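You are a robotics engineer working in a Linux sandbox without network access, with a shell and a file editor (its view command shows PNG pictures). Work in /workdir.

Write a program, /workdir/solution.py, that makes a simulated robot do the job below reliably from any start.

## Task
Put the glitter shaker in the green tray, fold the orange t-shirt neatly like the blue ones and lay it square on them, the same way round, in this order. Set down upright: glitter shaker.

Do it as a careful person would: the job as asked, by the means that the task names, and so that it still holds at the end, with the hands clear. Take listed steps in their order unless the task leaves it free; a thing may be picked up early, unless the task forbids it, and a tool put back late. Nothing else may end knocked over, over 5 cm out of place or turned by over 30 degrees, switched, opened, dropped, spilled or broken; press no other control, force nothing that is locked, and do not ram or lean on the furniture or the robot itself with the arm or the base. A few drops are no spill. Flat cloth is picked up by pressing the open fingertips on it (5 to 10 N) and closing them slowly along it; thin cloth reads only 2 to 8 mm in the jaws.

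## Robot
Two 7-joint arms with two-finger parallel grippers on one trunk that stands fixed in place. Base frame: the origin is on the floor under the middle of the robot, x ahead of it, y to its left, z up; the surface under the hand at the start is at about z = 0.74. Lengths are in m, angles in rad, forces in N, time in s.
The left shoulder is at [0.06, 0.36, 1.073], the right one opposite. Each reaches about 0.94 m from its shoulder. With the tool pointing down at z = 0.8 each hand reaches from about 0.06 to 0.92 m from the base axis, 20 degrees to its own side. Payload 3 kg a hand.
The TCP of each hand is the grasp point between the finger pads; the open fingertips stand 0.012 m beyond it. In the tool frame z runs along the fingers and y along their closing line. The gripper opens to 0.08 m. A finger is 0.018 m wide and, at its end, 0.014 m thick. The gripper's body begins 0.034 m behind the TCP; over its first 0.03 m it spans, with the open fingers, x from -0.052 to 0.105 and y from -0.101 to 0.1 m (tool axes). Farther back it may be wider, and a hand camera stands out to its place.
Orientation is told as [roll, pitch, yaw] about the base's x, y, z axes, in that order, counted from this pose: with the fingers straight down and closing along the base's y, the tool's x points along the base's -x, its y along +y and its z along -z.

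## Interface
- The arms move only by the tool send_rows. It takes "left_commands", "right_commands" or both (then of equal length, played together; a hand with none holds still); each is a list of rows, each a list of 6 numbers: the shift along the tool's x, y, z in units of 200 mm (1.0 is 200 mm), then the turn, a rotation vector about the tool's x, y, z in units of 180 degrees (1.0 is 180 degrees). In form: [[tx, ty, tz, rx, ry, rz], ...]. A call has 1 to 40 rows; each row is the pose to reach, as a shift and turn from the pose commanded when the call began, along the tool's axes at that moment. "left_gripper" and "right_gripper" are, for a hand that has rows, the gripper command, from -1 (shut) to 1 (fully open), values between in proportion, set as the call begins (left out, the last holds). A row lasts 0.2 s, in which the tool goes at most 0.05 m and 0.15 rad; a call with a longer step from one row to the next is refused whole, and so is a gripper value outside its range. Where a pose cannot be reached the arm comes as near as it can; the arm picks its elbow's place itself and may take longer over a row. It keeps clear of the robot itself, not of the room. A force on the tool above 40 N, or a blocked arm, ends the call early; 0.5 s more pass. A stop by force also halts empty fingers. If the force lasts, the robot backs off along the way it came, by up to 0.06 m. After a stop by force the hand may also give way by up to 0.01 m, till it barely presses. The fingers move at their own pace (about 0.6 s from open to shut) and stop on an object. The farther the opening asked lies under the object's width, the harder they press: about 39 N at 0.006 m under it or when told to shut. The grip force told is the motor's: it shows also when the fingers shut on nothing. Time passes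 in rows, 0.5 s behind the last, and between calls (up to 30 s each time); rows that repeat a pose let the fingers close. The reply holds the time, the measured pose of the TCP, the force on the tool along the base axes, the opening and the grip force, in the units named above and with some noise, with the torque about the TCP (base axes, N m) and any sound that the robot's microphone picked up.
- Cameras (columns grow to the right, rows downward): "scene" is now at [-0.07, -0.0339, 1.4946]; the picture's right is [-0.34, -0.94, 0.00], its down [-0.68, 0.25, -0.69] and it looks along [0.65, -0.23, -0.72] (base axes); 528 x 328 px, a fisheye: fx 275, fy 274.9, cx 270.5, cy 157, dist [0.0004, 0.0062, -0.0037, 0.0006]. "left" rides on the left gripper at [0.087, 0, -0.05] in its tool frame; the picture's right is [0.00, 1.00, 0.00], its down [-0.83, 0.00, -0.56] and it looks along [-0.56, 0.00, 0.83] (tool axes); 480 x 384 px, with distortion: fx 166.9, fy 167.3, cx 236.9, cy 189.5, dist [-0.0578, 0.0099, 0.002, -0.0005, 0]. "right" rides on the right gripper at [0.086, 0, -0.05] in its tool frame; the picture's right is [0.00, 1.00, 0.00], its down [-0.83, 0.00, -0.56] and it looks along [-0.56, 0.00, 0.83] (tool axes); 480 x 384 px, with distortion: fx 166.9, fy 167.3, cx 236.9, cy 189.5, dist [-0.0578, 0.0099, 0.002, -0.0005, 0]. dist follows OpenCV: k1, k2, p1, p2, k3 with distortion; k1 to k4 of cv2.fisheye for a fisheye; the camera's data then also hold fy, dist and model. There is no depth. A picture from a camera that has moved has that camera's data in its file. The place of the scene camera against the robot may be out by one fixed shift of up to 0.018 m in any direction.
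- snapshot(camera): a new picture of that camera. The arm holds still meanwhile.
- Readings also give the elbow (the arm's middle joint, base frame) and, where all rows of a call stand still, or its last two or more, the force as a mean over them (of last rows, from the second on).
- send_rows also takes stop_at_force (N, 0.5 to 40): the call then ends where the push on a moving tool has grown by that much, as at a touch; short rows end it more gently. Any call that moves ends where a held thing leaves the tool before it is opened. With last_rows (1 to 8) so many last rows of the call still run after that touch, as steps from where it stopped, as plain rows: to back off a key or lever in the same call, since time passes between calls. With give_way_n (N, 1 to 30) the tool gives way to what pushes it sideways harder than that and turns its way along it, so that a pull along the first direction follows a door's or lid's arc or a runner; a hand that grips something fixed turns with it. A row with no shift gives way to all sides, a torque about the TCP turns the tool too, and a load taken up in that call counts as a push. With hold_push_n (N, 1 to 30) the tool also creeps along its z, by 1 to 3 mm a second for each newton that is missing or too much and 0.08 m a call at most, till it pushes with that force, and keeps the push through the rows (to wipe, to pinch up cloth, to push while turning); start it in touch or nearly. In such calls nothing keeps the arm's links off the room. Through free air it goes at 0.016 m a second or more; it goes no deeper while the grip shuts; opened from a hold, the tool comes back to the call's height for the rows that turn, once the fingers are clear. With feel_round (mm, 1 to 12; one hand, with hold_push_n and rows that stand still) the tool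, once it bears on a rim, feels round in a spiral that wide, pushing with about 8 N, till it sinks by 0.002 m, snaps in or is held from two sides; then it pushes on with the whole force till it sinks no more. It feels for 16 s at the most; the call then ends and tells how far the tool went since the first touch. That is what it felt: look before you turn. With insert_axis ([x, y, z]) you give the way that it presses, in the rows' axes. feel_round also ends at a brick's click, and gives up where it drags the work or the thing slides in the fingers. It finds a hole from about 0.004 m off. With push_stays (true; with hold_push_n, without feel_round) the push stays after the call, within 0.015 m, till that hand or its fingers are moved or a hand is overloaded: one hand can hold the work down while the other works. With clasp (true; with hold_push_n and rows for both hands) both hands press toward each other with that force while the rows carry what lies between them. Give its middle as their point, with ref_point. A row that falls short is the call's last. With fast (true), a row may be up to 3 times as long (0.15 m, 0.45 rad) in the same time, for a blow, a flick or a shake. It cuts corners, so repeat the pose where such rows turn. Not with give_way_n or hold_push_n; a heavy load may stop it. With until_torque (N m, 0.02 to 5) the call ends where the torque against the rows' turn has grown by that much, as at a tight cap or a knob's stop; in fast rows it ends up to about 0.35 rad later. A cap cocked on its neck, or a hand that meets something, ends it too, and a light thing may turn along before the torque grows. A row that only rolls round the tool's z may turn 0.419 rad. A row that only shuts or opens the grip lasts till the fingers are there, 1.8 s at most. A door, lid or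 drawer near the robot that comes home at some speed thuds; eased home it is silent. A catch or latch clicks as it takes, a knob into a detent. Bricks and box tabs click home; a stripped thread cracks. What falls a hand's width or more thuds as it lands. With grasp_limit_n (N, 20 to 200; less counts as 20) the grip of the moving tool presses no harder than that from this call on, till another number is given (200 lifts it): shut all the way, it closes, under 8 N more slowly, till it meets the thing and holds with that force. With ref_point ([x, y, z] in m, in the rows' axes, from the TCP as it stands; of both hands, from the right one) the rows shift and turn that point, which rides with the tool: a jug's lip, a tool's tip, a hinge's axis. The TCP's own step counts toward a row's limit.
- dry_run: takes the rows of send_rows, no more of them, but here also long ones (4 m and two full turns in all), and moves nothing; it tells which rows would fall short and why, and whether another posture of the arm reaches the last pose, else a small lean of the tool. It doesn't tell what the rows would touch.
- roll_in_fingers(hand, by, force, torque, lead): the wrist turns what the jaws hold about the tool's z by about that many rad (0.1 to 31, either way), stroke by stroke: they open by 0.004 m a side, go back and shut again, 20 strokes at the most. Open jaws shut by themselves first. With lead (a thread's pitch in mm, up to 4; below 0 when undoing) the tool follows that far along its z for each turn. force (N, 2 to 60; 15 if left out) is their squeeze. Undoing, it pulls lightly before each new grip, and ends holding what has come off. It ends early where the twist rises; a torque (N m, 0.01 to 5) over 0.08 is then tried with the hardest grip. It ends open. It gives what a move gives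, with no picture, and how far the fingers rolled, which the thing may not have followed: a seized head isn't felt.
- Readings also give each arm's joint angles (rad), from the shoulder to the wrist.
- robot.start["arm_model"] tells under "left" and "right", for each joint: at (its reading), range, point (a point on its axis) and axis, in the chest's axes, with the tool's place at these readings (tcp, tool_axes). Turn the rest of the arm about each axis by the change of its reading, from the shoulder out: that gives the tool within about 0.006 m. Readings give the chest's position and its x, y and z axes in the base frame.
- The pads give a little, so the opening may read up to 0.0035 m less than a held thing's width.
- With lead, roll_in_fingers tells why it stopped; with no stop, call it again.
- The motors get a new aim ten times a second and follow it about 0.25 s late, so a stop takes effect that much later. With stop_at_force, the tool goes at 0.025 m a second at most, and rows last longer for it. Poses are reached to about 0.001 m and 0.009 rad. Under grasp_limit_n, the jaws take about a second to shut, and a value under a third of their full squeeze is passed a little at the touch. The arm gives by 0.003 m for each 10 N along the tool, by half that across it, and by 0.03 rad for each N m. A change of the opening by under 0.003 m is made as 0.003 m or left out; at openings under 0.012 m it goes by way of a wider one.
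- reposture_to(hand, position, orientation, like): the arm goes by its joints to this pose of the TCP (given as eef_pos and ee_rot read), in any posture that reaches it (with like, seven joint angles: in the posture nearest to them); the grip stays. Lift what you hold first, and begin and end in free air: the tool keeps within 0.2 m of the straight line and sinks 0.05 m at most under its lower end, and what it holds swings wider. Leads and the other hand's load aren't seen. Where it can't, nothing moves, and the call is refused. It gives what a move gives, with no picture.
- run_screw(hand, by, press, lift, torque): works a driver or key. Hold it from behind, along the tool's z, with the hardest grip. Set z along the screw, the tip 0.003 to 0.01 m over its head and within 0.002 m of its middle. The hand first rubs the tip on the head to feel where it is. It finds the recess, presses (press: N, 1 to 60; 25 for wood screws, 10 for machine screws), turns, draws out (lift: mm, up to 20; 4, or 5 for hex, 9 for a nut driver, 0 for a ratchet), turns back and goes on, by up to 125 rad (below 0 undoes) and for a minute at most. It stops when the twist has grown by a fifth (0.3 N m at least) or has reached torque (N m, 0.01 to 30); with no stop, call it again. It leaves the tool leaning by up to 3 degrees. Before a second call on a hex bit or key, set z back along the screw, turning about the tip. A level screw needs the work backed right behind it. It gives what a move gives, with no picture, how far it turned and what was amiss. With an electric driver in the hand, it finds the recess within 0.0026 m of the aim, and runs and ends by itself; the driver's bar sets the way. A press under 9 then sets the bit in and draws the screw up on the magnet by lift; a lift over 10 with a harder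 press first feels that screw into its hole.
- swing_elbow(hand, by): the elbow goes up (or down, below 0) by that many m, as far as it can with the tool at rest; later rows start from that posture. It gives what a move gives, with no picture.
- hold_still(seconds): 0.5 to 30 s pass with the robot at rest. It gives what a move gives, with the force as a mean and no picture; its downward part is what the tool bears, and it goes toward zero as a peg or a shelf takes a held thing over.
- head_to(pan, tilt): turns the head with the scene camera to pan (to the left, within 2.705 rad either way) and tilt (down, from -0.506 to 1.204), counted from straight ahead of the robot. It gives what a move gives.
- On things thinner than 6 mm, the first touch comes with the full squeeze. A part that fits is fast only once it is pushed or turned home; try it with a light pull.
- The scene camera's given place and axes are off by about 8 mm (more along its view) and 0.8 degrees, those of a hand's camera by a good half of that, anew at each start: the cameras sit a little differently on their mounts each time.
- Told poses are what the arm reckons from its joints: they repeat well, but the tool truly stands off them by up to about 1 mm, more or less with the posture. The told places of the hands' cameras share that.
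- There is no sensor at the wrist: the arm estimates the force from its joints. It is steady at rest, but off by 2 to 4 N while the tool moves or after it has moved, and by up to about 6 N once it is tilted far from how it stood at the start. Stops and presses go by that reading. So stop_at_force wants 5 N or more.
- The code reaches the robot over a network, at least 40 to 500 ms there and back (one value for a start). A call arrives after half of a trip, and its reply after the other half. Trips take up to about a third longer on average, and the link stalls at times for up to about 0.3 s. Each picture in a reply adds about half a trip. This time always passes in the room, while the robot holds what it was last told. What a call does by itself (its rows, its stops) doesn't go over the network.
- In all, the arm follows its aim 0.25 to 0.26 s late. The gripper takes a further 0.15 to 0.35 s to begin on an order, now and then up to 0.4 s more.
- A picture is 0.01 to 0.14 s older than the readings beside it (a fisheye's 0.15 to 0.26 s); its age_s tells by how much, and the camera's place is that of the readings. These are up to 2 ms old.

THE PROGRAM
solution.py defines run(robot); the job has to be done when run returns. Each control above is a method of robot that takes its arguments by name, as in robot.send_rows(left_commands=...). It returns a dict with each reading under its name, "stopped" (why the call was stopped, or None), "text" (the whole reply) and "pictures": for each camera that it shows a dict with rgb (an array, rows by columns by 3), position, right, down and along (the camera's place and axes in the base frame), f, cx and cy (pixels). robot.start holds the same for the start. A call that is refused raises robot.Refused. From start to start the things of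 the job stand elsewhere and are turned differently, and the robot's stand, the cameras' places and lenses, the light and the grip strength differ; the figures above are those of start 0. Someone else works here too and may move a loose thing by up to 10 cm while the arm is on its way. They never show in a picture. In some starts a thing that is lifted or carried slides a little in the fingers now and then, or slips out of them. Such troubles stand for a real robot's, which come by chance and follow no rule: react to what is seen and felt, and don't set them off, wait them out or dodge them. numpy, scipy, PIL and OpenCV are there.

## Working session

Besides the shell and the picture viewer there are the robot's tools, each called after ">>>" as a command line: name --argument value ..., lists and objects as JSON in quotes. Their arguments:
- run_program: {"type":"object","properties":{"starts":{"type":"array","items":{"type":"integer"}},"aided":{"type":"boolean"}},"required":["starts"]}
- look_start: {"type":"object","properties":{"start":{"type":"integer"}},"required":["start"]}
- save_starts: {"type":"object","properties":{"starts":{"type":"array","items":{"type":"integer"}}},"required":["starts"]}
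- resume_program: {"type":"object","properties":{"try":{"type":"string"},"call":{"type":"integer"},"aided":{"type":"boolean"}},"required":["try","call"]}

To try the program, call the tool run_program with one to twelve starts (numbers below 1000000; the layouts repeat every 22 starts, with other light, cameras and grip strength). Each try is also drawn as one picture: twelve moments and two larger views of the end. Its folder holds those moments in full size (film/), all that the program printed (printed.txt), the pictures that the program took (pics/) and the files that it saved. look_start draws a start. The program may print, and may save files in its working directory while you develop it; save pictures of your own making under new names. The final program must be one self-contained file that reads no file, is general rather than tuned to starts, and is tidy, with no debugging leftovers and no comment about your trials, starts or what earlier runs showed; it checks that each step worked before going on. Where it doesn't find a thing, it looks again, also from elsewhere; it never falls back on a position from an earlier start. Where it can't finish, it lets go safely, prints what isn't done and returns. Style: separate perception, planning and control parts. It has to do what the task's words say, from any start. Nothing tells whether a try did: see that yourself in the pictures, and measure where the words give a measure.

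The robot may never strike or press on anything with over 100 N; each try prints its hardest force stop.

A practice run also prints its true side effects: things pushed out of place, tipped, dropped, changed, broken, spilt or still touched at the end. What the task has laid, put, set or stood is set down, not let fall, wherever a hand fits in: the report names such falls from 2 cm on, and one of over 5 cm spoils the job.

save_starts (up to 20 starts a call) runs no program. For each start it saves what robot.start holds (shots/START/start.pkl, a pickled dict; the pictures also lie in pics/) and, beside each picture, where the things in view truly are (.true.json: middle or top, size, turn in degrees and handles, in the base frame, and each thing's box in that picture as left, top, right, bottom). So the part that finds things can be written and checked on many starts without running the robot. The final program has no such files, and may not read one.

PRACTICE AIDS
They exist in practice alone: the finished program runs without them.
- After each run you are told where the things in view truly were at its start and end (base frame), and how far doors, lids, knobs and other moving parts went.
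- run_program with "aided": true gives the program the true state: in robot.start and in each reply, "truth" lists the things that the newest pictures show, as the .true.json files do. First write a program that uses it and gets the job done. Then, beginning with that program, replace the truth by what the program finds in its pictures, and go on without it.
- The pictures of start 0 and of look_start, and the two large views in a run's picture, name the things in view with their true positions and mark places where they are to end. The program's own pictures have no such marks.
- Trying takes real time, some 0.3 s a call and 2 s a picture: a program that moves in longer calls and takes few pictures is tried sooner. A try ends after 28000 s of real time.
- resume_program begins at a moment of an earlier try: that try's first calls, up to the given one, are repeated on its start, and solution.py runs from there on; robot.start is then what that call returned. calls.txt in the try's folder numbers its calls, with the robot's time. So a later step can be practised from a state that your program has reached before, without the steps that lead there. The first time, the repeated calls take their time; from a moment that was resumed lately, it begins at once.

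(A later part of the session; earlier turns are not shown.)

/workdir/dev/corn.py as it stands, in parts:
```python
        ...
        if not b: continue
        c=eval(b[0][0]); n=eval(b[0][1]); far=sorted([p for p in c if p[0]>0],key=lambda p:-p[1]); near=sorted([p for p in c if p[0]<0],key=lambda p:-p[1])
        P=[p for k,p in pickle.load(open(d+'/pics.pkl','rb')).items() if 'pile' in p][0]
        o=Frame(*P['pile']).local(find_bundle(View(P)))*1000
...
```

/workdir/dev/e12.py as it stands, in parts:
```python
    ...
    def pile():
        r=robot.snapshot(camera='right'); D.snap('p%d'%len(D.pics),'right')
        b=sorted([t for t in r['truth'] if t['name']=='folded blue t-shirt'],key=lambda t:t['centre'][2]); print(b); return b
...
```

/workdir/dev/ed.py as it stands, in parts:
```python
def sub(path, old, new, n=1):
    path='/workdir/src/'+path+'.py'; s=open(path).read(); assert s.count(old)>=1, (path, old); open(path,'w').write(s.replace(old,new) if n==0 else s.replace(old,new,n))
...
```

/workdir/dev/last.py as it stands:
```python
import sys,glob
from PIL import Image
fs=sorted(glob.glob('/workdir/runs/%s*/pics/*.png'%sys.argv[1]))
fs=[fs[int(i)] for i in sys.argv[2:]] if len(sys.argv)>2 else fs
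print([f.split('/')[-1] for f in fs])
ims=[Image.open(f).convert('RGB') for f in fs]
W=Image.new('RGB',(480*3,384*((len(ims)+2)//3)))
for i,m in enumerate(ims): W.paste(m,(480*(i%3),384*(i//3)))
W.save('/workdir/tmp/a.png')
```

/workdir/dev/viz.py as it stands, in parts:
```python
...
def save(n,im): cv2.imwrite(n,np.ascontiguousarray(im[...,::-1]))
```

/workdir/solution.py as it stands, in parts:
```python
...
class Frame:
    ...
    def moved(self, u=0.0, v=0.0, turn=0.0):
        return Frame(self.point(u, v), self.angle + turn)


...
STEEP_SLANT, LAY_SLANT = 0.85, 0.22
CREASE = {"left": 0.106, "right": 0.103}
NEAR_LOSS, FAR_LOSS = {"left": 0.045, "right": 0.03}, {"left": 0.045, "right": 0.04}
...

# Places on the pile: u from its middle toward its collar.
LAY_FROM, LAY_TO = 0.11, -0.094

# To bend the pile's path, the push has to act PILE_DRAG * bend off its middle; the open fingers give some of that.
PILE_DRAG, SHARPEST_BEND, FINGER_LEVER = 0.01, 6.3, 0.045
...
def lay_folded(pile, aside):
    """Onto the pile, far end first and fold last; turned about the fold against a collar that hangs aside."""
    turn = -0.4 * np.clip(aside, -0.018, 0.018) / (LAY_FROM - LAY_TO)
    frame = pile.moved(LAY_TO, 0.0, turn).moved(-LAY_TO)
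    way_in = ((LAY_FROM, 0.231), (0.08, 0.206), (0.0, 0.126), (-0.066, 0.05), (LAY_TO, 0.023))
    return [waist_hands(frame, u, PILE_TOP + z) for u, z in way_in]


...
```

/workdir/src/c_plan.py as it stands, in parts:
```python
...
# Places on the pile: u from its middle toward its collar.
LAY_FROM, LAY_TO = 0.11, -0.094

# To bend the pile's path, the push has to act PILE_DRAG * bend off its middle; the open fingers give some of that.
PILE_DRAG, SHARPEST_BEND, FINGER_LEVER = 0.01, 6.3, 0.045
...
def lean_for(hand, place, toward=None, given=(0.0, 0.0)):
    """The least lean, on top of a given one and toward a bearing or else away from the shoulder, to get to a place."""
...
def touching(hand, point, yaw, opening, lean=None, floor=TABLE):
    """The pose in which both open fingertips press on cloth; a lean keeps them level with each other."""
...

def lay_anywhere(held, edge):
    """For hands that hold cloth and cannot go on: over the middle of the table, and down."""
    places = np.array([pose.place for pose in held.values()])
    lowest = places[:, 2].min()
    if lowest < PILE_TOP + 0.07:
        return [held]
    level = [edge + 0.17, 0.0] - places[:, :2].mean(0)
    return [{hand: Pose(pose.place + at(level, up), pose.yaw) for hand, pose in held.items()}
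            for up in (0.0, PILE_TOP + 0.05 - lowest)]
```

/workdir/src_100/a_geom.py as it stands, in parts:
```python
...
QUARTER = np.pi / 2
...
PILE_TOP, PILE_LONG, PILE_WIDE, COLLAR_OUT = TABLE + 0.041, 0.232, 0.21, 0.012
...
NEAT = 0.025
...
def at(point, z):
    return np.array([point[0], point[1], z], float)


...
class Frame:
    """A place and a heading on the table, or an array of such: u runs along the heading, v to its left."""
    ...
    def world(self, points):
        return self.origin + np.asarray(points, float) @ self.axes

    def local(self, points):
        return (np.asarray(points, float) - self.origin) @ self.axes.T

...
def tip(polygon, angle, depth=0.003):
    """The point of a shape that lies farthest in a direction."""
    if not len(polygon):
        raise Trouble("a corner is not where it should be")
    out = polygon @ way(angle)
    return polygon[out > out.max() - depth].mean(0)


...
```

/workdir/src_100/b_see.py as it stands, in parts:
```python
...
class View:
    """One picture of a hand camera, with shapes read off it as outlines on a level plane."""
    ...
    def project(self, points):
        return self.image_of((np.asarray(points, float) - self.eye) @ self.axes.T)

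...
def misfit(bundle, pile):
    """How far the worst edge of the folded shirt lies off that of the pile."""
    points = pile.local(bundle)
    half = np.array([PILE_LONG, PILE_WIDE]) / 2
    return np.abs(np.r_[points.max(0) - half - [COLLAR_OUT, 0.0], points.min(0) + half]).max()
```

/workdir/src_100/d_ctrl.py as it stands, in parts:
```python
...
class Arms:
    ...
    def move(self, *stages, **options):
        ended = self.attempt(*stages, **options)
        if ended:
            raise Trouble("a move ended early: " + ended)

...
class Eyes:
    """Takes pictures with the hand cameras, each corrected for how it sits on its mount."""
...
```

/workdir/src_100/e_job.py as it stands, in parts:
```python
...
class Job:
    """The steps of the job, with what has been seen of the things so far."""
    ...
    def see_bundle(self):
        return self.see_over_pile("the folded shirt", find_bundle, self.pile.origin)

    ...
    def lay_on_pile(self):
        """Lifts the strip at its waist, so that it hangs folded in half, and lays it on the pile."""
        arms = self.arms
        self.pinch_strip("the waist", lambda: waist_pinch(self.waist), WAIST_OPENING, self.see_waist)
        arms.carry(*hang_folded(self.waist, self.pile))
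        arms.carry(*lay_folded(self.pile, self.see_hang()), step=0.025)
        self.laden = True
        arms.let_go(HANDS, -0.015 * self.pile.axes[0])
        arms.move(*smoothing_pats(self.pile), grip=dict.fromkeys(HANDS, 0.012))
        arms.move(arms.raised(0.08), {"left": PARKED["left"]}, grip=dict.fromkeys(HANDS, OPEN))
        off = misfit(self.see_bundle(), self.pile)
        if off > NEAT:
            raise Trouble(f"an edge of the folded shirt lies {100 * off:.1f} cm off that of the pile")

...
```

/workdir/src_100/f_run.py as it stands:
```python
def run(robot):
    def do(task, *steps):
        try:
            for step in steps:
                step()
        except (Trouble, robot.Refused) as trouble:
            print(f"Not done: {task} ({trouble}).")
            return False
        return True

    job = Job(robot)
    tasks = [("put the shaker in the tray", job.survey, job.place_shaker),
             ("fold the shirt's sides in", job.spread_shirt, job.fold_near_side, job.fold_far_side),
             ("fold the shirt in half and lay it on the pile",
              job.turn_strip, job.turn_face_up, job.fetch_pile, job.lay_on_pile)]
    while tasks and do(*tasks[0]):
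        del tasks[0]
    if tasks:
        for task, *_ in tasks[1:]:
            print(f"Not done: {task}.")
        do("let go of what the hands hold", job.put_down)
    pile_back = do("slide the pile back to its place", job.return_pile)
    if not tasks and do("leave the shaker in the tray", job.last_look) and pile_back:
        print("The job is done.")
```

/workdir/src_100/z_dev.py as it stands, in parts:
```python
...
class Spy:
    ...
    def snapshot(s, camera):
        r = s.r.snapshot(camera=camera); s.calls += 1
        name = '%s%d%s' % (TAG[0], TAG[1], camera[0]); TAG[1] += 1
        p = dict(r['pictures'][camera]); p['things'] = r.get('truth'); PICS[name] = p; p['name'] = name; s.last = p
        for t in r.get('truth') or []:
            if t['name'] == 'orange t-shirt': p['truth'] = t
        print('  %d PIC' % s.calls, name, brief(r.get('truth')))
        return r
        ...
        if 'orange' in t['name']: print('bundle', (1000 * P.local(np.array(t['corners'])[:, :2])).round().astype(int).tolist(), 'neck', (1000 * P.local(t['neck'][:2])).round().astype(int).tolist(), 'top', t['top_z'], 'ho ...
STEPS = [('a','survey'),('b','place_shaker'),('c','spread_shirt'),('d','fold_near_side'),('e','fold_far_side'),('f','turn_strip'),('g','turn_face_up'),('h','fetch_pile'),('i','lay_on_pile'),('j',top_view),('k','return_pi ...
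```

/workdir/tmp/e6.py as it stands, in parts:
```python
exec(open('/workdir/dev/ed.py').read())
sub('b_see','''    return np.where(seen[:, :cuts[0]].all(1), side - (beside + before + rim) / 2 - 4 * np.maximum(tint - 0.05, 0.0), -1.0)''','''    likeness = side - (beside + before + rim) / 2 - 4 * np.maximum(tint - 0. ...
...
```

>>> resume_program --try "runs/100_start264" --call 116 --aided true

```text
start 264: the program ran to its end; ended at 310 s after 18 calls; force stops 0; side effects: hs pile was pushed out of place; picture: runs/103_start264/film.png
truly, at the start (base frame, m): glitter shaker middle [0.706, -0.282, 0.766], turned 119.0 degrees; green tray top [0.74, 0.353, 0.744], turned -93.0 degrees; orange t-shirt middle [0.704, 0.06, 0.75], its own corners (two of the hem, then the upper outer ends) [[0.644, 0.157, 0.767], [0.622, 0.117, 0.742], [0.71, 0.245, 0.758], [0.664, -0.209, 0.741]], the middle of its top edge [0.67, -0.019, 0.772], 42% lying open; small tray middle [0.74, 0.353, 0.752], turned -93.0 degrees; folded blue t-shirt middle [0.719, -0.49, 0.771], turned -92.0 degrees
truly, at the end (base frame, m): glitter shaker middle [0.739, 0.354, 0.77], turned 166.0 degrees; green tray top [0.74, 0.353, 0.744], turned -93.0 degrees; orange t-shirt middle [0.65, -0.233, 0.795], its own corners (two of the hem, then the upper outer ends) [[0.697, -0.151, 0.788], [0.752, -0.243, 0.794], [0.729, -0.209, 0.787], [0.689, -0.162, 0.795]], the middle of its top edge [0.762, -0.177, 0.78], 28% lying open; folded blue t-shirt middle [0.651, -0.232, 0.771], turned -59.0 degrees; folded blue t-shirt middle [0.663, -0.232, 0.75], turned -62.0 degrees; small tray middle [0.74, 0.353, 0.752], turned -93.0 degrees
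before u -125..123 v -139..100 fold -106..99 mid -121..96 collar -139..94 top 0.819 pile [ 0.651 -0.232] 0.541
None [0. 0.] 0.0883940866773796
after 0.085 0.012 0.02 u -125..124 v -126..101 fold -106..99 mid -117..97 collar -126..94 top 0.825 pile [ 0.651 -0.232] 0.541
None [0. 0.] 0.07627450098727125
after 0.07 0.012 0.02 u -125..126 v -110..101 fold -106..99 mid -109..97 collar -109..95 top 0.826 pile [ 0.651 -0.232] 0.541
```

```bash
cd /workdir; python3 dev/last.py 103 -7 -6 -5 -3 -2 -1
```

```text
['153_right.png', '156_right.png', '160_right.png', '164_right.png', '167_right.png', '168_right.png']
```

View /workdir/tmp/a.png

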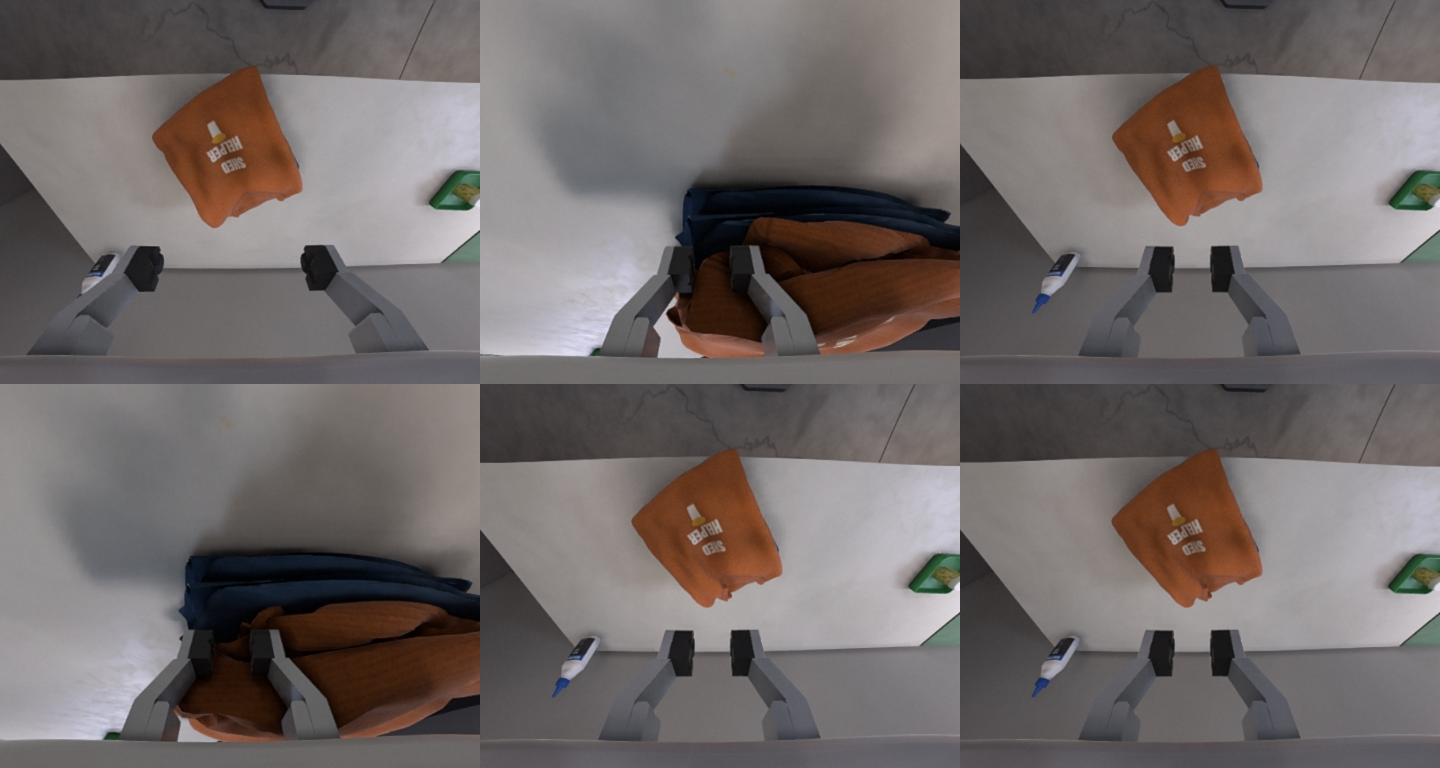

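```bash
cd /workdir; cat > /tmp/p.py <<'EOF'
exec(open('/workdir/dev/ed.py').read())
sub('c_plan', '''def lay_anywhere(held, edge):''', '''def worst_bulge(bundle, pile):
    """The side, left above zero, on which the folded shirt overhangs the pile most; where along it, and how far."""
    points = pile.local(bundle)
    side = np.sign(points[:, 1].max() + points[:, 1].min())
    return side, tip(points, side * QUARTER, 0.006)[0], np.abs(points[:, 1]).max() - PILE_WIDE / 2


def tucking_path(pile, side, u, out, depth):
    """The right hand's fingers down beside a bulge, in over the pile's edge by depth, and out and up again."""
    def hand(v, up, step):
        point = pile.point(np.clip(u, -0.09, 0.09), side * (PILE_WIDE / 2 + v))
        lean = lean_for("right", at(point, PILE_TOP + 0.02))
        return dict(right=touching("right", point, pile.angle + QUARTER, TUCK_OPENING, lean, PILE_TOP + up), step=step)
    return [hand(out + 0.025, 0.10, 0.04), hand(out + 0.025, TUCK_HEIGHT, 0.02), hand(-depth, TUCK_HEIGHT, 0.006),
            hand(out + 0.015, TUCK_HEIGHT, 0.01), hand(out + 0.015, 0.10, 0.03)]


def lay_anywhere(held, edge):''')
sub('c_plan', '''LAY_FROM, LAY_TO = 0.11, -0.094
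''', '''LAY_FROM, LAY_TO = 0.11, -0.094
TUCK_OPENING, TUCK_HEIGHT, OVERHANG = 0.02, 0.007, 0.016
''')
sub('e_job', '''        off = misfit(self.see_bundle(), self.pile)
        if off > NEAT:
''', '''
    def square_on_pile(self):
        """Nudges in what bulges over a side of the pile, past its edge since cloth springs back, and checks the fit."""
        bundle = self.see_bundle()
        for depth in (0.024, 0.034):
            side, u, out = worst_bulge(bundle, self.pile)
            if out > OVERHANG:
                self.arms.move(*tucking_path(self.pile, side, u, out, depth), grip={"right": TUCK_OPENING})
                bundle = self.see_bundle()
        off = misfit(bundle, self.pile)
        if off > NEAT:
''')
sub('f_run', 'job.fetch_pile, job.lay_on_pile)]', 'job.fetch_pile, job.lay_on_pile, job.square_on_pile)]')
sub('z_dev', "('i','lay_on_pile'),", "('i','lay_on_pile'),('s','square_on_pile'),")
EOF
python3 /tmp/p.py; awk 'length>120' src/[a-f]_*.py
cat > dev/t35.py <<'EOF'
Eyes.view = _view
def run(robot):
    robot.start.setdefault('pictures', {})
    job = Job(robot); arms = job.arms
    def truth():
        r = robot.snapshot(camera='right'); T = r['truth']
        blue = sorted([t for t in T if 'blue' in t['name']], key=lambda t: -t['centre'][2])
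        return Frame(blue[0]['centre'], np.radians(blue[0]['yaw'] + 90)), [t for t in T if 'orange' in t['name']][0]
    job.pile, t = truth(); pile = job.pile; job.laden = True; see = job.see_bundle
    def report():
        o = see(); P, t = truth(); p = P.local(o) * 1000
        w = lambda lo, hi: (lambda q: '%d..%d' % (q.min(), q.max()))(p[(p[:, 0] > lo) & (p[:, 0] < hi), 1])
        print('u %d..%d' % (p[:, 0].min(), p[:, 0].max()), 'v', w(-200, 200), 'fold', w(-100, -70), 'mid', w(-20, 20), 'collar', w(60, 100), 'top', t['top_z'], 'pile', P.origin, round(P.angle, 3), worst_bulge(o, pile))
        return o
    job.see_bundle = report
    job.square_on_pile()
EOF
bash dev/b.sh t35
cat > dev/rect.py <<'EOF'
# rect.py RUN x y angle idx... : rectified views of the bundle
exec(open('/workdir/src/a_geom.py').read()+open('/workdir/src/b_see.py').read())
import sys,glob,json
from PIL import Image
def load(f):
    d=json.load(open(f[:-4]+'.json')); d['rgb']=np.array(Image.open(f).convert('RGB')); return d
fs=sorted(glob.glob('/workdir/runs/%s*/pics/*_right.png'%sys.argv[1])); P=Frame([float(sys.argv[2]),float(sys.argv[3])],float(sys.argv[4]))
res=0.0008; N=400; ims=[]
for i in sys.argv[5:]:
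    v=View(load(fs[int(i)]),np.zeros(3))
    g=(np.arange(N)-N/2)*res; U,V=np.meshgrid(-g,-g,indexing='ij'); W=P.world(np.stack([U,V],-1).reshape(-1,2))
    px=v.project(np.c_[W,np.full(len(W),0.79)]).reshape(N,N,2).astype(np.float32)
    im=cv2.remap(v.rgb,px[...,0],px[...,1],cv2.INTER_CUBIC); im=np.clip(im*(190/np.percentile(im,90)),0,255).astype(np.uint8).copy()
    h=N//2; cv2.rectangle(im,(h-int(0.1075/res),h-int(0.122/res)),(h+int(0.1075/res),h+int(0.122/res)),(0,255,255),1); ims.append(im)
Image.fromarray(np.hstack(ims)).save('/workdir/tmp/a.png')
EOF
for r in 100_start261 069_start239 090_start5 089_start251 089_start254; do echo $r; tail -14 runs/$r/calls.txt | awk '{printf "%s:%s ", $1, substr($4,1,4)}'; echo; done
```

```text
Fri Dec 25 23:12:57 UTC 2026
100_start261
114:send 115:send 116:snap 117:send 118:send 119:send 120:send 121:send 122:send 123:snap 124:send 125:snap 126:snap 127:send 
069_start239
109:send 110:send 111:send 112:send 113:snap 114:send 115:send 116:send 117:send 118:send 119:send 120:send 121:send 122:snap 
090_start5
129:snap 130:send 131:send 132:send 133:send 134:send 135:send 136:snap 137:send 138:snap 139:send 140:snap 141:snap 142:send 
089_start251
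114:send 115:send 116:snap 117:send 118:send 119:send 120:send 121:send 122:send 123:snap 124:send 125:snap 126:snap 127:send 
089_start254
114:send 115:send 116:snap 117:send 118:send 119:send 120:send 121:send 122:send 123:snap 124:send 125:snap 126:snap 127:send 
```

>>> resume_program --try "runs/100_start264" --call 116 --aided true

```text
start 264: the program ran to its end; ended at 295 s after 9 calls; force stops 0; side effects: hs pile was pushed out of place; picture: runs/104_start264/film.png
truly, at the start (base frame, m): glitter shaker middle [0.706, -0.282, 0.766], turned 119.0 degrees; green tray top [0.74, 0.353, 0.744], turned -93.0 degrees; orange t-shirt middle [0.704, 0.06, 0.75], its own corners (two of the hem, then the upper outer ends) [[0.644, 0.157, 0.767], [0.622, 0.117, 0.742], [0.71, 0.245, 0.758], [0.664, -0.209, 0.741]], the middle of its top edge [0.67, -0.019, 0.772], 42% lying open; small tray middle [0.74, 0.353, 0.752], turned -93.0 degrees; folded blue t-shirt middle [0.719, -0.49, 0.771], turned -92.0 degrees
truly, at the end (base frame, m): glitter shaker middle [0.739, 0.354, 0.77], turned 166.0 degrees; green tray top [0.74, 0.353, 0.744], turned -93.0 degrees; orange t-shirt middle [0.65, -0.234, 0.795], its own corners (two of the hem, then the upper outer ends) [[0.697, -0.151, 0.788], [0.753, -0.251, 0.795], [0.729, -0.209, 0.787], [0.689, -0.162, 0.795]], the middle of its top edge [0.762, -0.177, 0.779], 28% lying open; folded blue t-shirt middle [0.651, -0.232, 0.771], turned -59.0 degrees; folded blue t-shirt middle [0.663, -0.232, 0.75], turned -62.0 degrees; small tray middle [0.74, 0.353, 0.752], turned -93.0 degrees
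u -125..123 v -139..100 fold -106..99 mid -121..96 collar -139..94 top 0.819 pile [ 0.651 -0.232] 0.541 (np.float64(-1.0), np.float64(0.0883940866773796), np.float64(0.03485318067132885))
u -125..126 v -118..101 fold -106..99 mid -114..97 collar -118..94 top 0.829 pile [ 0.651 -0.232] 0.541 (np.float64(-1.0), np.float64(0.05339949513667166), np.float64(0.01314095317786651))
note misfit 0.01314095317786651
```

```bash
cd /workdir; python3 dev/rect.py 104 0.651 -0.232 0.541 0 3 -1; grep -n "^==" runs/090_start5/log.txt
```

```text
1:== a call 1 real 1
5:== b call 4 real 4
40:== c call 35 real 56
68:== d call 62 real 439
76:== e call 69 real 672
92:== f call 83 real 781
102:== g call 91 real 844
116:== h call 103 real 1094
126:== i call 112 real 1127
143:== j call 127 real 1360
147:== k call 129 real 1362
155:== l call 136 real 1405
159:== m call 138 real 1407
```

View /workdir/tmp/a.png

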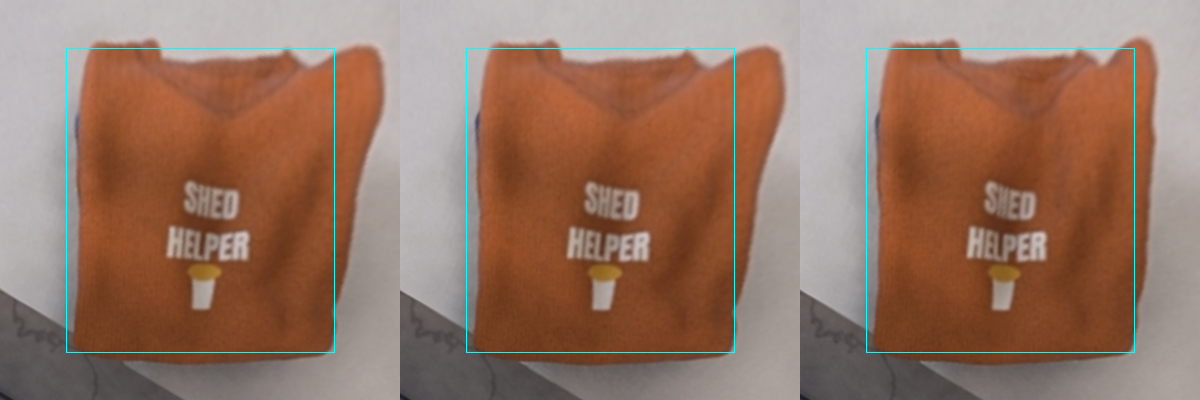

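>>> resume_program --try "runs/069_start239" --call 113 --aided true

```text
start 239: the program ran to its end; ended at 294 s after 14 calls; force stops 0; side effects: hs pile was pushed out of place; picture: runs/105_start239/film.png
truly, at the start (base frame, m): glitter shaker middle [0.66, -0.283, 0.766], turned 158.0 degrees; green tray top [0.773, 0.348, 0.744], turned -77.0 degrees; orange t-shirt middle [0.781, 0.059, 0.75], its own corners (two of the hem, then the upper outer ends) [[0.717, 0.152, 0.767], [0.696, 0.111, 0.742], [0.779, 0.243, 0.758], [0.755, -0.212, 0.741]], the middle of its top edge [0.752, -0.022, 0.772], 42% lying open; small tray middle [0.773, 0.348, 0.752], turned -77.0 degrees
truly, at the end (base frame, m): glitter shaker middle [0.765, 0.345, 0.77], turned 158.0 degrees; green tray top [0.773, 0.348, 0.744], turned -77.0 degrees; orange t-shirt middle [0.692, -0.206, 0.794], its own corners (two of the hem, then the upper outer ends) [[0.753, -0.134, 0.79], [0.776, -0.199, 0.793], [0.796, -0.27, 0.745], [0.727, -0.152, 0.796]], the middle of its top edge [0.792, -0.124, 0.783], 29% lying open; folded blue t-shirt middle [0.695, -0.199, 0.771], turned -53.0 degrees; folded blue t-shirt middle [0.705, -0.198, 0.75], turned -56.0 degrees; small tray middle [0.773, 0.348, 0.752], turned -77.0 degrees
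u -128..123 v -133..104 fold -101..92 mid -118..98 collar -133..104 top 0.816 pile [ 0.695 -0.199] 0.646 (np.float64(-1.0), np.float64(0.07575125865620148), np.float64(0.02897148804846618))
u -128..122 v -123..105 fold -100..92 mid -123..99 collar -117..105 top 0.816 pile [ 0.695 -0.199] 0.646 (np.float64(-1.0), np.float64(0.024501717334820195), np.float64(0.01847752401581715))
u -128..123 v -111..105 fold -98..92 mid -108..98 collar -109..105 top 0.823 pile [ 0.695 -0.199] 0.646 (np.float64(-1.0), np.float64(0.0214833558818029), np.float64(0.00642431591246298))
note misfit 0.012860606515931697
```

>>> resume_program --try "runs/090_start5" --call 127 --aided true

```text
start 5: the program ran to its end; ended at 314 s after 9 calls; force stops 0; side effects: hs pile was pushed out of place; picture: runs/106_start5/film.png
truly, at the start (base frame, m): glitter shaker middle [0.62, -0.21, 0.766], turned -159.0 degrees; green tray top [0.716, 0.352, 0.744], turned -115.0 degrees; orange t-shirt middle [0.713, 0.041, 0.75], its own corners (two of the hem, then the upper outer ends) [[0.647, 0.133, 0.767], [0.627, 0.091, 0.742], [0.706, 0.226, 0.758], [0.694, -0.231, 0.741]], the middle of its top edge [0.686, -0.04, 0.772], 42% lying open; small tray middle [0.716, 0.352, 0.752], turned -115.0 degrees; folded blue t-shirt middle [0.832, -0.44, 0.771], turned -86.0 degrees; folded blue t-shirt middle [0.844, -0.445, 0.75], turned -89.0 degrees
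truly, at the end (base frame, m): glitter shaker middle [0.719, 0.352, 0.77], turned -170.0 degrees; green tray top [0.716, 0.352, 0.744], turned -115.0 degrees; orange t-shirt middle [0.749, -0.195, 0.796], its own corners (two of the hem, then the upper outer ends) [[0.786, -0.089, 0.786], [0.848, -0.184, 0.798], [0.8, -0.156, 0.796], [0.767, -0.132, 0.786]], the middle of its top edge [0.84, -0.113, 0.777], 28% lying open; folded blue t-shirt middle [0.752, -0.203, 0.771], turned -47.0 degrees; folded blue t-shirt middle [0.761, -0.199, 0.75], turned -49.0 degrees; small tray middle [0.716, 0.352, 0.752], turned -115.0 degrees
u -118..121 v -96..127 fold -79..113 mid -88..126 collar -96..127 top 0.822 pile [ 0.752 -0.203] 0.75 (np.float64(1.0), np.float64(0.030832863519747983), np.float64(0.022370351010898584))
u -116..121 v -97..117 fold -79..111 mid -88..115 collar -97..115 top 0.822 pile [ 0.752 -0.203] 0.75 (np.float64(1.0), np.float64(0.024303611502640276), np.float64(0.0122238245688049))
note misfit 0.0122238245688049
```

```bash
cd /workdir; python3 dev/rect.py 105 0.695 -0.199 0.646 3 5 -1; cp tmp/a.png tmp/a1.png; python3 dev/rect.py 106 0.752 -0.203 0.75 0 3 -1; python3 -c "
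from PIL import Image; import numpy as np
Image.fromarray(np.vstack([np.array(Image.open('/workdir/tmp/a1.png')),np.array(Image.open('/workdir/tmp/a.png'))])).save('/workdir/tmp/a.png')"
```

```text
(no output)
```

View /workdir/tmp/a.png

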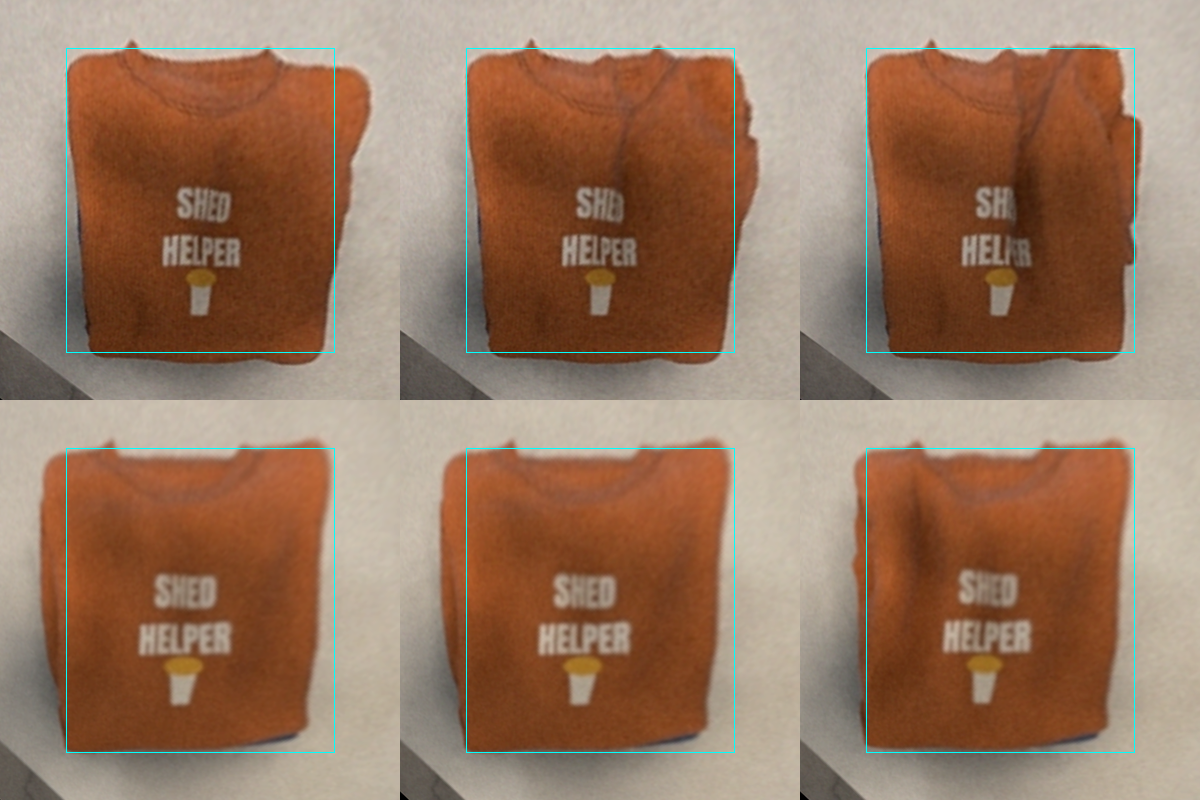

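```bash
cd /workdir; sed "s/if 'pile' in p\]\[0\]/if 'pile' in p][-1]/; s/c=eval(b\[0\]\[0\]); n=eval(b\[0\]\[1\])/c=eval(b[-1][0]); n=eval(b[-1][1])/" dev/corn.py > dev/corn2.py; python3 dev/corn2.py 090 092; ls -d runs/0[78]*_start0 runs/08[0-9]* | sed 's/_start.*//' | sort -u | tr '\n' ' '; ls runs/100_start256
```

```text
090        fuL   fuR   fvL   fvR   suL   suR   svL   svR    nu    nv    u0    u1   foL   foR   miL   miR   shL   shR   top
mean      -116  -116    90   -90   119   111   100  -106   119    -0  -128   120    97   -96   102  -105   104  -110    79
std          6     6     6     4     4     6     5     5     4     7     5     4     6     5     7     6     7     7     3
min       -125  -128    80   -97   110   102    91  -114   113   -12  -132   114    89  -104    92  -113    93  -122    73
max       -108  -105   100   -83   125   124   108   -97   125    14  -113   130   112   -86   119   -90   121   -97    85
092        fuL   fuR   fvL   fvR   suL   suR   svL   svR    nu    nv    u0    u1   foL   foR   miL   miR   shL   shR   top
mean      -112  -116    96   -93   116   107   100  -104   118     0  -127   122    98  -101   101  -107   104  -111    80
std          5     6     4     6     9     8     7     8     6     8     5     4     3     3     5     6     6     5     3
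min       -123  -130    87   -99   101    91    84  -116   108   -16  -134   116    92  -106    93  -117    92  -118    75
max       -104  -107   102   -82   130   125   110   -87   130    13  -122   129   102   -96   110   -98   113  -104    84
runs/080 runs/081 runs/082 runs/083 runs/084 runs/085 runs/086 runs/087 runs/088 runs/089 calls.txt
film
film.png
pics
printed.txt
solution.py
```

```bash
cd /workdir; cat > /tmp/p.py <<'EOF'
exec(open('/workdir/dev/ed.py').read())
sub('c_plan', 'CREASE = {"left": 0.106, "right": 0.103}', 'CREASE = {"left": 0.1035, "right": 0.102}')
sub('c_plan', '''# Places on the pile: u from its middle toward its collar.
LAY_FROM, LAY_TO = 0.11, -0.094
TUCK_OPENING, TUCK_HEIGHT, OVERHANG = 0.02, 0.007, 0.016
''', '''# Places on the pile: u from its middle toward its collar, v to its left.
LAY_FROM, LAY_TO, LAY_ASIDE = 0.11, -0.094, 0.0025
TUCK_OPENING, TUCK_HEIGHT, OVERHANG = 0.02, 0.007, 0.021
''')
sub('c_plan', 'frame = pile.moved(LAY_TO, 0.0, turn).moved(-LAY_TO)', 'frame = pile.moved(LAY_TO, LAY_ASIDE, turn).moved(-LAY_TO)')
EOF
python3 /tmp/p.py; bash dev/final.sh; awk 'length>120' solution.py; cp solution.py tmp/final_107.py; rm -rf src_107; cp -r src src_107; cat src/b_see.py
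```

```text
1396 solution.py
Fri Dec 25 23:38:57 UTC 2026

# ---------------------------------------------------------------- perception

# The middle between the open finger pads, in the axes of a hand camera that sits true on its mount.
PADS_MIDDLE = np.array([0.0, 0.0422, 0.0937])
PADS_APART = 0.092


class View:
    """One picture of a hand camera, with shapes read off it as outlines on a level plane."""

    def __init__(self, picture, shift=(0.0, 0.0, 0.0)):
        self.rgb = picture["rgb"]
        self.axes = np.array([picture[k] for k in ("right", "down", "along")], float)
        self.shift = np.array(shift, float)
        self.eye = np.array(picture["position"], float) + self.shift @ self.axes
        self.lens = np.array([[picture["f"], 0, picture["cx"]], [0, picture["fy"], picture["cy"]], [0, 0, 1.0]])
        self.dist = np.array(picture["dist"], float)
        rows, columns = self.rgb.shape[:2]
        self.pixels = np.stack(np.meshgrid(np.arange(columns), np.arange(rows)), -1).astype(float)
        self.pad_row = int(self.image_of([PADS_MIDDLE - self.shift])[0, 1]) - 25
        self.colour = self.balanced()

    def image_of(self, seen):
        points = np.asarray(seen, float).reshape(-1, 1, 3)
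        return cv2.projectPoints(points, np.zeros(3), np.zeros(3), self.lens, self.dist)[0].reshape(-1, 2)

    def project(self, points):
        return self.image_of((np.asarray(points, float) - self.eye) @ self.axes.T)

    def sights(self, pixels):
        flat = cv2.undistortPoints(np.asarray(pixels, float).reshape(-1, 1, 2), self.lens, self.dist).reshape(-1, 2)
        return np.c_[flat, np.ones(len(flat))]

    def on_plane(self, pixels, z):
        rays = self.sights(pixels) @ self.axes
        return self.eye[:2] + rays[:, :2] * ((z - self.eye[2]) / np.minimum(rays[:, 2], -1e-3))[:, None]

    def balanced(self):
        """The picture in units of the table top's colour, which is the brightest wide grey in it."""
        image = cv2.GaussianBlur(self.rgb.astype(np.float32), (0, 0), 0.7)
        sample = image[:self.pad_row:3, ::3].reshape(-1, 3)
        grey = sample[np.ptp(sample, axis=1) < 0.3 * sample.max(1)]
        if len(grey) < 50:
            return image / image.mean()
        light = grey.sum(1)
        return image / np.median(grey[light >= np.percentile(light, 70)], axis=0)

    def score(self, name):
        """Above zero where a pixel has the named colour."""
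        r, g, b = np.moveaxis(self.colour, -1, 0)
        total = r + g + b + 0.1
        if name == "orange":
            return np.minimum((r - b) / total - 0.16, (r - g) / total - 0.10)
        if name == "blue":
            return np.minimum((b - r) / total - 0.11, (b - g) / total - 0.04)
        return np.minimum((g - r) / total - 0.17, (g - b) / total - 0.10)

    def shapes(self, name, z, least):
        """Outlines of the patches of a colour, largest first, each with whether it is seen whole."""
        score = cv2.resize(self.score(name)[:self.pad_row], None, fx=2, fy=2, interpolation=cv2.INTER_LINEAR)
        mask = cv2.morphologyEx((score > 0).astype(np.uint8), cv2.MORPH_OPEN, np.ones((5, 5), np.uint8))
        found = []
        for contour in cv2.findContours(mask, cv2.RETR_EXTERNAL, cv2.CHAIN_APPROX_NONE)[0]:
            contour = contour.reshape(-1, 2)
            outline = self.on_plane(contour / 2.0 - 0.25, z)
            if len(contour) > 12 and np.abs(outline).max() < 2.5 and area(outline) > least:
                whole = contour.min() > 1 and (contour.max(0) < np.array(mask.shape[::-1]) - 2).all()
                found.append((resample(outline), bool(whole)))
        return sorted(found, key=lambda shape: -area(shape[0]))

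    def sample(self, points):
        pixels = self.project(points.reshape(-1, 3)).reshape(*points.shape[:-1], 2).astype(np.float32)
        values = cv2.remap(self.colour, pixels[..., 0], pixels[..., 1], cv2.INTER_LINEAR)
        seen = (pixels > 0).all(-1) & (pixels[..., 0] < self.rgb.shape[1] - 1) & (pixels[..., 1] < self.pad_row)
        return values, seen


def camera_shift(picture):
    """How far a hand camera sits off its told place, from where it shows the open finger pads."""
    view = View(picture)
    light = cv2.GaussianBlur(view.rgb.max(2).astype(np.float32), (0, 0), 0.8)
    across = np.array([PADS_APART / 2, 0.0, 0.0])
    pads = []
    for u, v in view.image_of([PADS_MIDDLE - across, PADS_MIDDLE + across]).round().astype(int):
        patch = light[v - 40:v + 41, u - 36:u + 37]
        black = np.percentile(patch, 5)
        mask = (patch < black + max(10.0, 0.28 * (np.median(patch) - black))).astype(np.uint8)
        mask = cv2.morphologyEx(mask, cv2.MORPH_CLOSE, np.ones((3, 3), np.uint8))
        mask = cv2.morphologyEx(mask, cv2.MORPH_OPEN, cv2.getStructuringElement(cv2.MORPH_ELLIPSE, (7, 7)))
        count, _, stats, centres = cv2.connectedComponentsWithStats(mask)
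        if count < 2:
            return None
        k = 1 + np.argmax(stats[1:, cv2.CC_STAT_AREA])
        if not 600 < stats[k, cv2.CC_STAT_AREA] < 1450 or stats[k, cv2.CC_STAT_HEIGHT] > 50:
            return None
        pads.append(centres[k] + [u - 36, v - 40])
    first, second = view.sights(pads)
    return PADS_MIDDLE - (first + second) / 2 * PADS_APART / (second[0] - first[0])


def table_edge(views):
    """The table's near edge as x = slope * y + offset: where the dark floor ends."""
    found = []
    xs = np.arange(0.40, 0.72, 0.002)
    for view in views:
        ys = view.eye[1] + np.arange(-0.25, 0.25, 0.01)
        grid = np.stack([*np.meshgrid(xs, ys), np.full((len(ys), len(xs)), TABLE)], -1)
        values, seen = view.sample(grid)
        light = values.min(-1)
        for y, row, known in zip(ys, light, seen):
            rise = np.where(known[8:] & known[:-8], np.log((row[8:] + 0.05) / (row[:-8] + 0.05)), 0.0)
            strong = np.flatnonzero(rise > 0.45)
            if len(strong):
                span = slice(strong[0], strong[0] + 14)
                found.append((y, xs[span][np.argmax(np.diff(row[span]))] + 0.001))
    if len(found) < 20:
        return None
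    y, x = np.array(found).T
    return fit_line(y, x, 0.002)


def find_tray(view):
    for outline, whole in view.shapes("green", TRAY_RIM - 0.005, 0.006):
        centre, size, angle = cv2.minAreaRect(outline.astype(np.float32))
        if whole and 0.09 < min(size) and max(size) < 0.15:
            return Frame(centre, np.radians(angle))
    return None


def goldness(colours):
    """From 0 to 1: how golden colours are; neither orange nor green counts."""
    r, g, b = np.moveaxis(colours, -1, 0)
    return np.clip(np.minimum(r - b, g - b - 0.7 * (r - g)) / (r + g + b + 0.1) / 0.12, 0.0, 1.0)


def shaker_likeness(view, feet, floor):
    """For each place, how much the picture is like a shaker standing there: gold side, plain lid, no gold around."""
    def ring(radius, angles, heights):
        return [(radius * np.cos(angle), radius * np.sin(angle), z) for angle in angles for z in heights]

    front, body = np.linspace(-1.2, 1.2, 7), np.linspace(0.003, 0.034, 5)
    parts = [ring(SHAKER_RADIUS, front, body), ring(SHAKER_RADIUS + 0.005, (-QUARTER, QUARTER), body),
             ring(SHAKER_RADIUS + 0.005, front, [0.0]), ring(SHAKER_RADIUS, front, [0.045]),
             ring(0.6 * SHAKER_RADIUS, np.arange(6), [SHAKER_HEIGHT])]
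    facing = view.eye[:2] - feet
    facing = np.c_[facing / np.linalg.norm(facing, axis=1, keepdims=True), np.zeros(len(feet))]
    axes = np.stack([facing, np.cross([0.0, 0.0, 1.0], facing), np.broadcast_to([0.0, 0.0, 1.0], facing.shape)], 1)
    values, seen = view.sample(np.c_[feet, np.full(len(feet), floor)][:, None] + np.vstack(parts) @ axes)
    cuts = np.cumsum([len(part) for part in parts])
    side, beside, before, rim, _ = (part.mean(1) for part in np.split(goldness(values), cuts[:-1], axis=1))
    lid = values[:, cuts[-2]:]
    tint = (np.ptp(lid, axis=-1) / (lid.sum(-1) + 0.1)).mean(1)
    likeness = side - (beside + before + rim) / 2 - 4 * np.maximum(tint - 0.05, 0.0)
    return np.where(seen[:, :cuts[0]].all(1), likeness, -1.0)


def find_shaker(view, edge, floor=TABLE):
    """The foot of the standing shaker."""
    pixels = np.argwhere(goldness(view.colour[:view.pad_row]) > 0.25)[:, ::-1]
    if len(pixels) < 4:
        return None
    spokes = view.on_plane(pixels, floor + 0.018) - view.eye[:2]
    feet = view.eye[:2] + spokes * (1 + SHAKER_RADIUS / np.linalg.norm(spokes, axis=1, keepdims=True))
    feet = np.unique((feet / 0.005).round(), axis=0) * 0.005
    feet = feet[(edge + 0.01 < feet[:, 0]) & (feet[:, 0] < edge + 0.5) & (-0.75 < feet[:, 1]) & (feet[:, 1] < 0.58)]
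    shirts = [outline for name in ("blue", "orange") for outline, _ in view.shapes(name, TABLE + 0.02, 0.003)]
    feet = np.array([foot for foot in feet
                     if length(foot - view.eye[:2]) < 0.5 and all(gap(foot, shirt) > -0.01 for shirt in shirts)])
    if not len(feet):
        return None
    steps = np.arange(-0.012, 0.0121, 0.001)
    feet = feet[np.argmax(shaker_likeness(view, feet, floor))] + np.stack(np.meshgrid(steps, steps), -1).reshape(-1, 2)
    likeness = shaker_likeness(view, feet, floor)
    return feet[likeness > 0.85 * likeness.max()].mean(0) if likeness.max() > 0.16 else None


def find_pile(view, near=0.0):
    """The top shirt of the pile, headed toward its collar, which points roughly along near."""
    for outline, whole in view.shapes("blue", PILE_TOP - 0.006, 0.03):
        if whole:
            frame, long, _ = square_up(outline, near)
            return Frame(frame.point((PILE_LONG - long) / 2), frame.angle)
    return None


def square_up(outline, near):
    """The frame, length and width of the rectangle that the sides of a folded shirt follow."""
    angle = np.radians(cv2.minAreaRect(outline.astype(np.float32))[2])
    frame = Frame(middle(outline), near + wrap(4 * (angle - near)) / 4)
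    for _ in range(3):
        points = frame.local(outline)
        half = np.abs(points).max(0)
        offsets, turns = np.zeros((2, 2)), []
        for k in (0, 1):
            for j, side in enumerate((-1, 1)):
                edge = points[(side * points[:, k] > 0.5 * half[k]) & (np.abs(points[:, 1 - k]) < 0.7 * half[1 - k])]
                slope, offsets[k, j] = fit_line(edge[:, 1 - k], edge[:, k], 0.003)
                if (k, side) != (0, 1):
                    turns.append(slope if k else -slope)
        frame = Frame(frame.world(offsets.mean(1)), frame.angle + np.mean(turns))
    return (frame, *np.ptp(offsets, axis=1))


def find_shirt(view, z=TABLE + 0.006):
    shapes = view.shapes("orange", z, 0.012)
    return shapes[0] if shapes else (None, False)


def long_side(points, side, first, last):
    """Slope and offset of one straight side of a shape that is given in a frame running along it."""
    edge = points[(side * points[:, 1] > 0.03) & (first < points[:, 0]) & (points[:, 0] < last)]
    return fit_line(edge[:, 0], edge[:, 1], 0.003)


def short_end(points):
    """Where a shape that is given in a frame running along it begins."""
    end = points[(np.abs(points[:, 1]) < 0.065) & (points[:, 0] < 0.15)]
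    if len(end) < 10:
        raise Trouble("the collar is not where it should be")
    return np.median(end[:, 0])


def fit_half_folded(outline, frame):
    """The middle line of the shirt with its near side folded in, from the hem: by its far side and its collar."""
    for _ in range(2):
        points = frame.local(outline)
        side = long_side(points, -1, 0.1, 0.24) @ [0.17, 1.0]
        waist = np.array([0.17, side + WAIST_OUT])
        neck = tip(points[points[:, 1] < waist[1]], -0.3) + [0.0, NECK_OUT]
        frame = Frame(frame.world(neck), frame.angle + bearing(neck - waist)).moved(-SHIRT_LONG)
    return frame


def fit_strip(outline, frame):
    """The frame and width of the shirt with both sides folded in: from the collar toward the hem."""
    for _ in range(3):
        points = frame.local(outline)
        left, right = (long_side(points, side, 0.05, 0.25) for side in (1, -1))
        slope, offset = (left + right) / 2
        frame = frame.moved(short_end(points), offset, np.arctan(slope))
    return frame, (left - right) @ [0.08, 1.0]


def fit_waist(outline, frame):
    """The frame moved sideways onto the middle of the strip that runs through it, and the strip's width there."""
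    for _ in range(2):
        points = frame.local(outline)
        left, right = (long_side(points, side, -0.04, 0.09) for side in (1, -1))
        slope, offset = (left + right) / 2
        frame = frame.moved(0.0, offset, np.clip(np.arctan(slope) / 2, -0.04, 0.04))
    return frame, left[1] - right[1]


def hanging_side(view, hands, side, z):
    """How far to one side the collar half reaches, of a shirt that hangs from the hands down to a height."""
    shapes = view.shapes("orange", z, 0.002)
    points = hands.local(shapes[0][0]) if shapes else np.zeros((0, 2))
    return side * max(side * points[points[:, 0] > 0.0, 1], default=np.nan)


def find_bundle(view):
    """The outline of the folded shirt on top of the pile."""
    outline, whole = find_shirt(view, PILE_TOP + 0.011)
    return outline if whole else None


def misfit(bundle, pile):
    """How far the worst edge of the folded shirt lies off that of the pile."""
    points = pile.local(bundle)
    half = np.array([PILE_LONG, PILE_WIDE]) / 2
    return np.abs(np.r_[points.max(0) - half - [COLLAR_OUT, 0.0], points.min(0) + half]).max()
```

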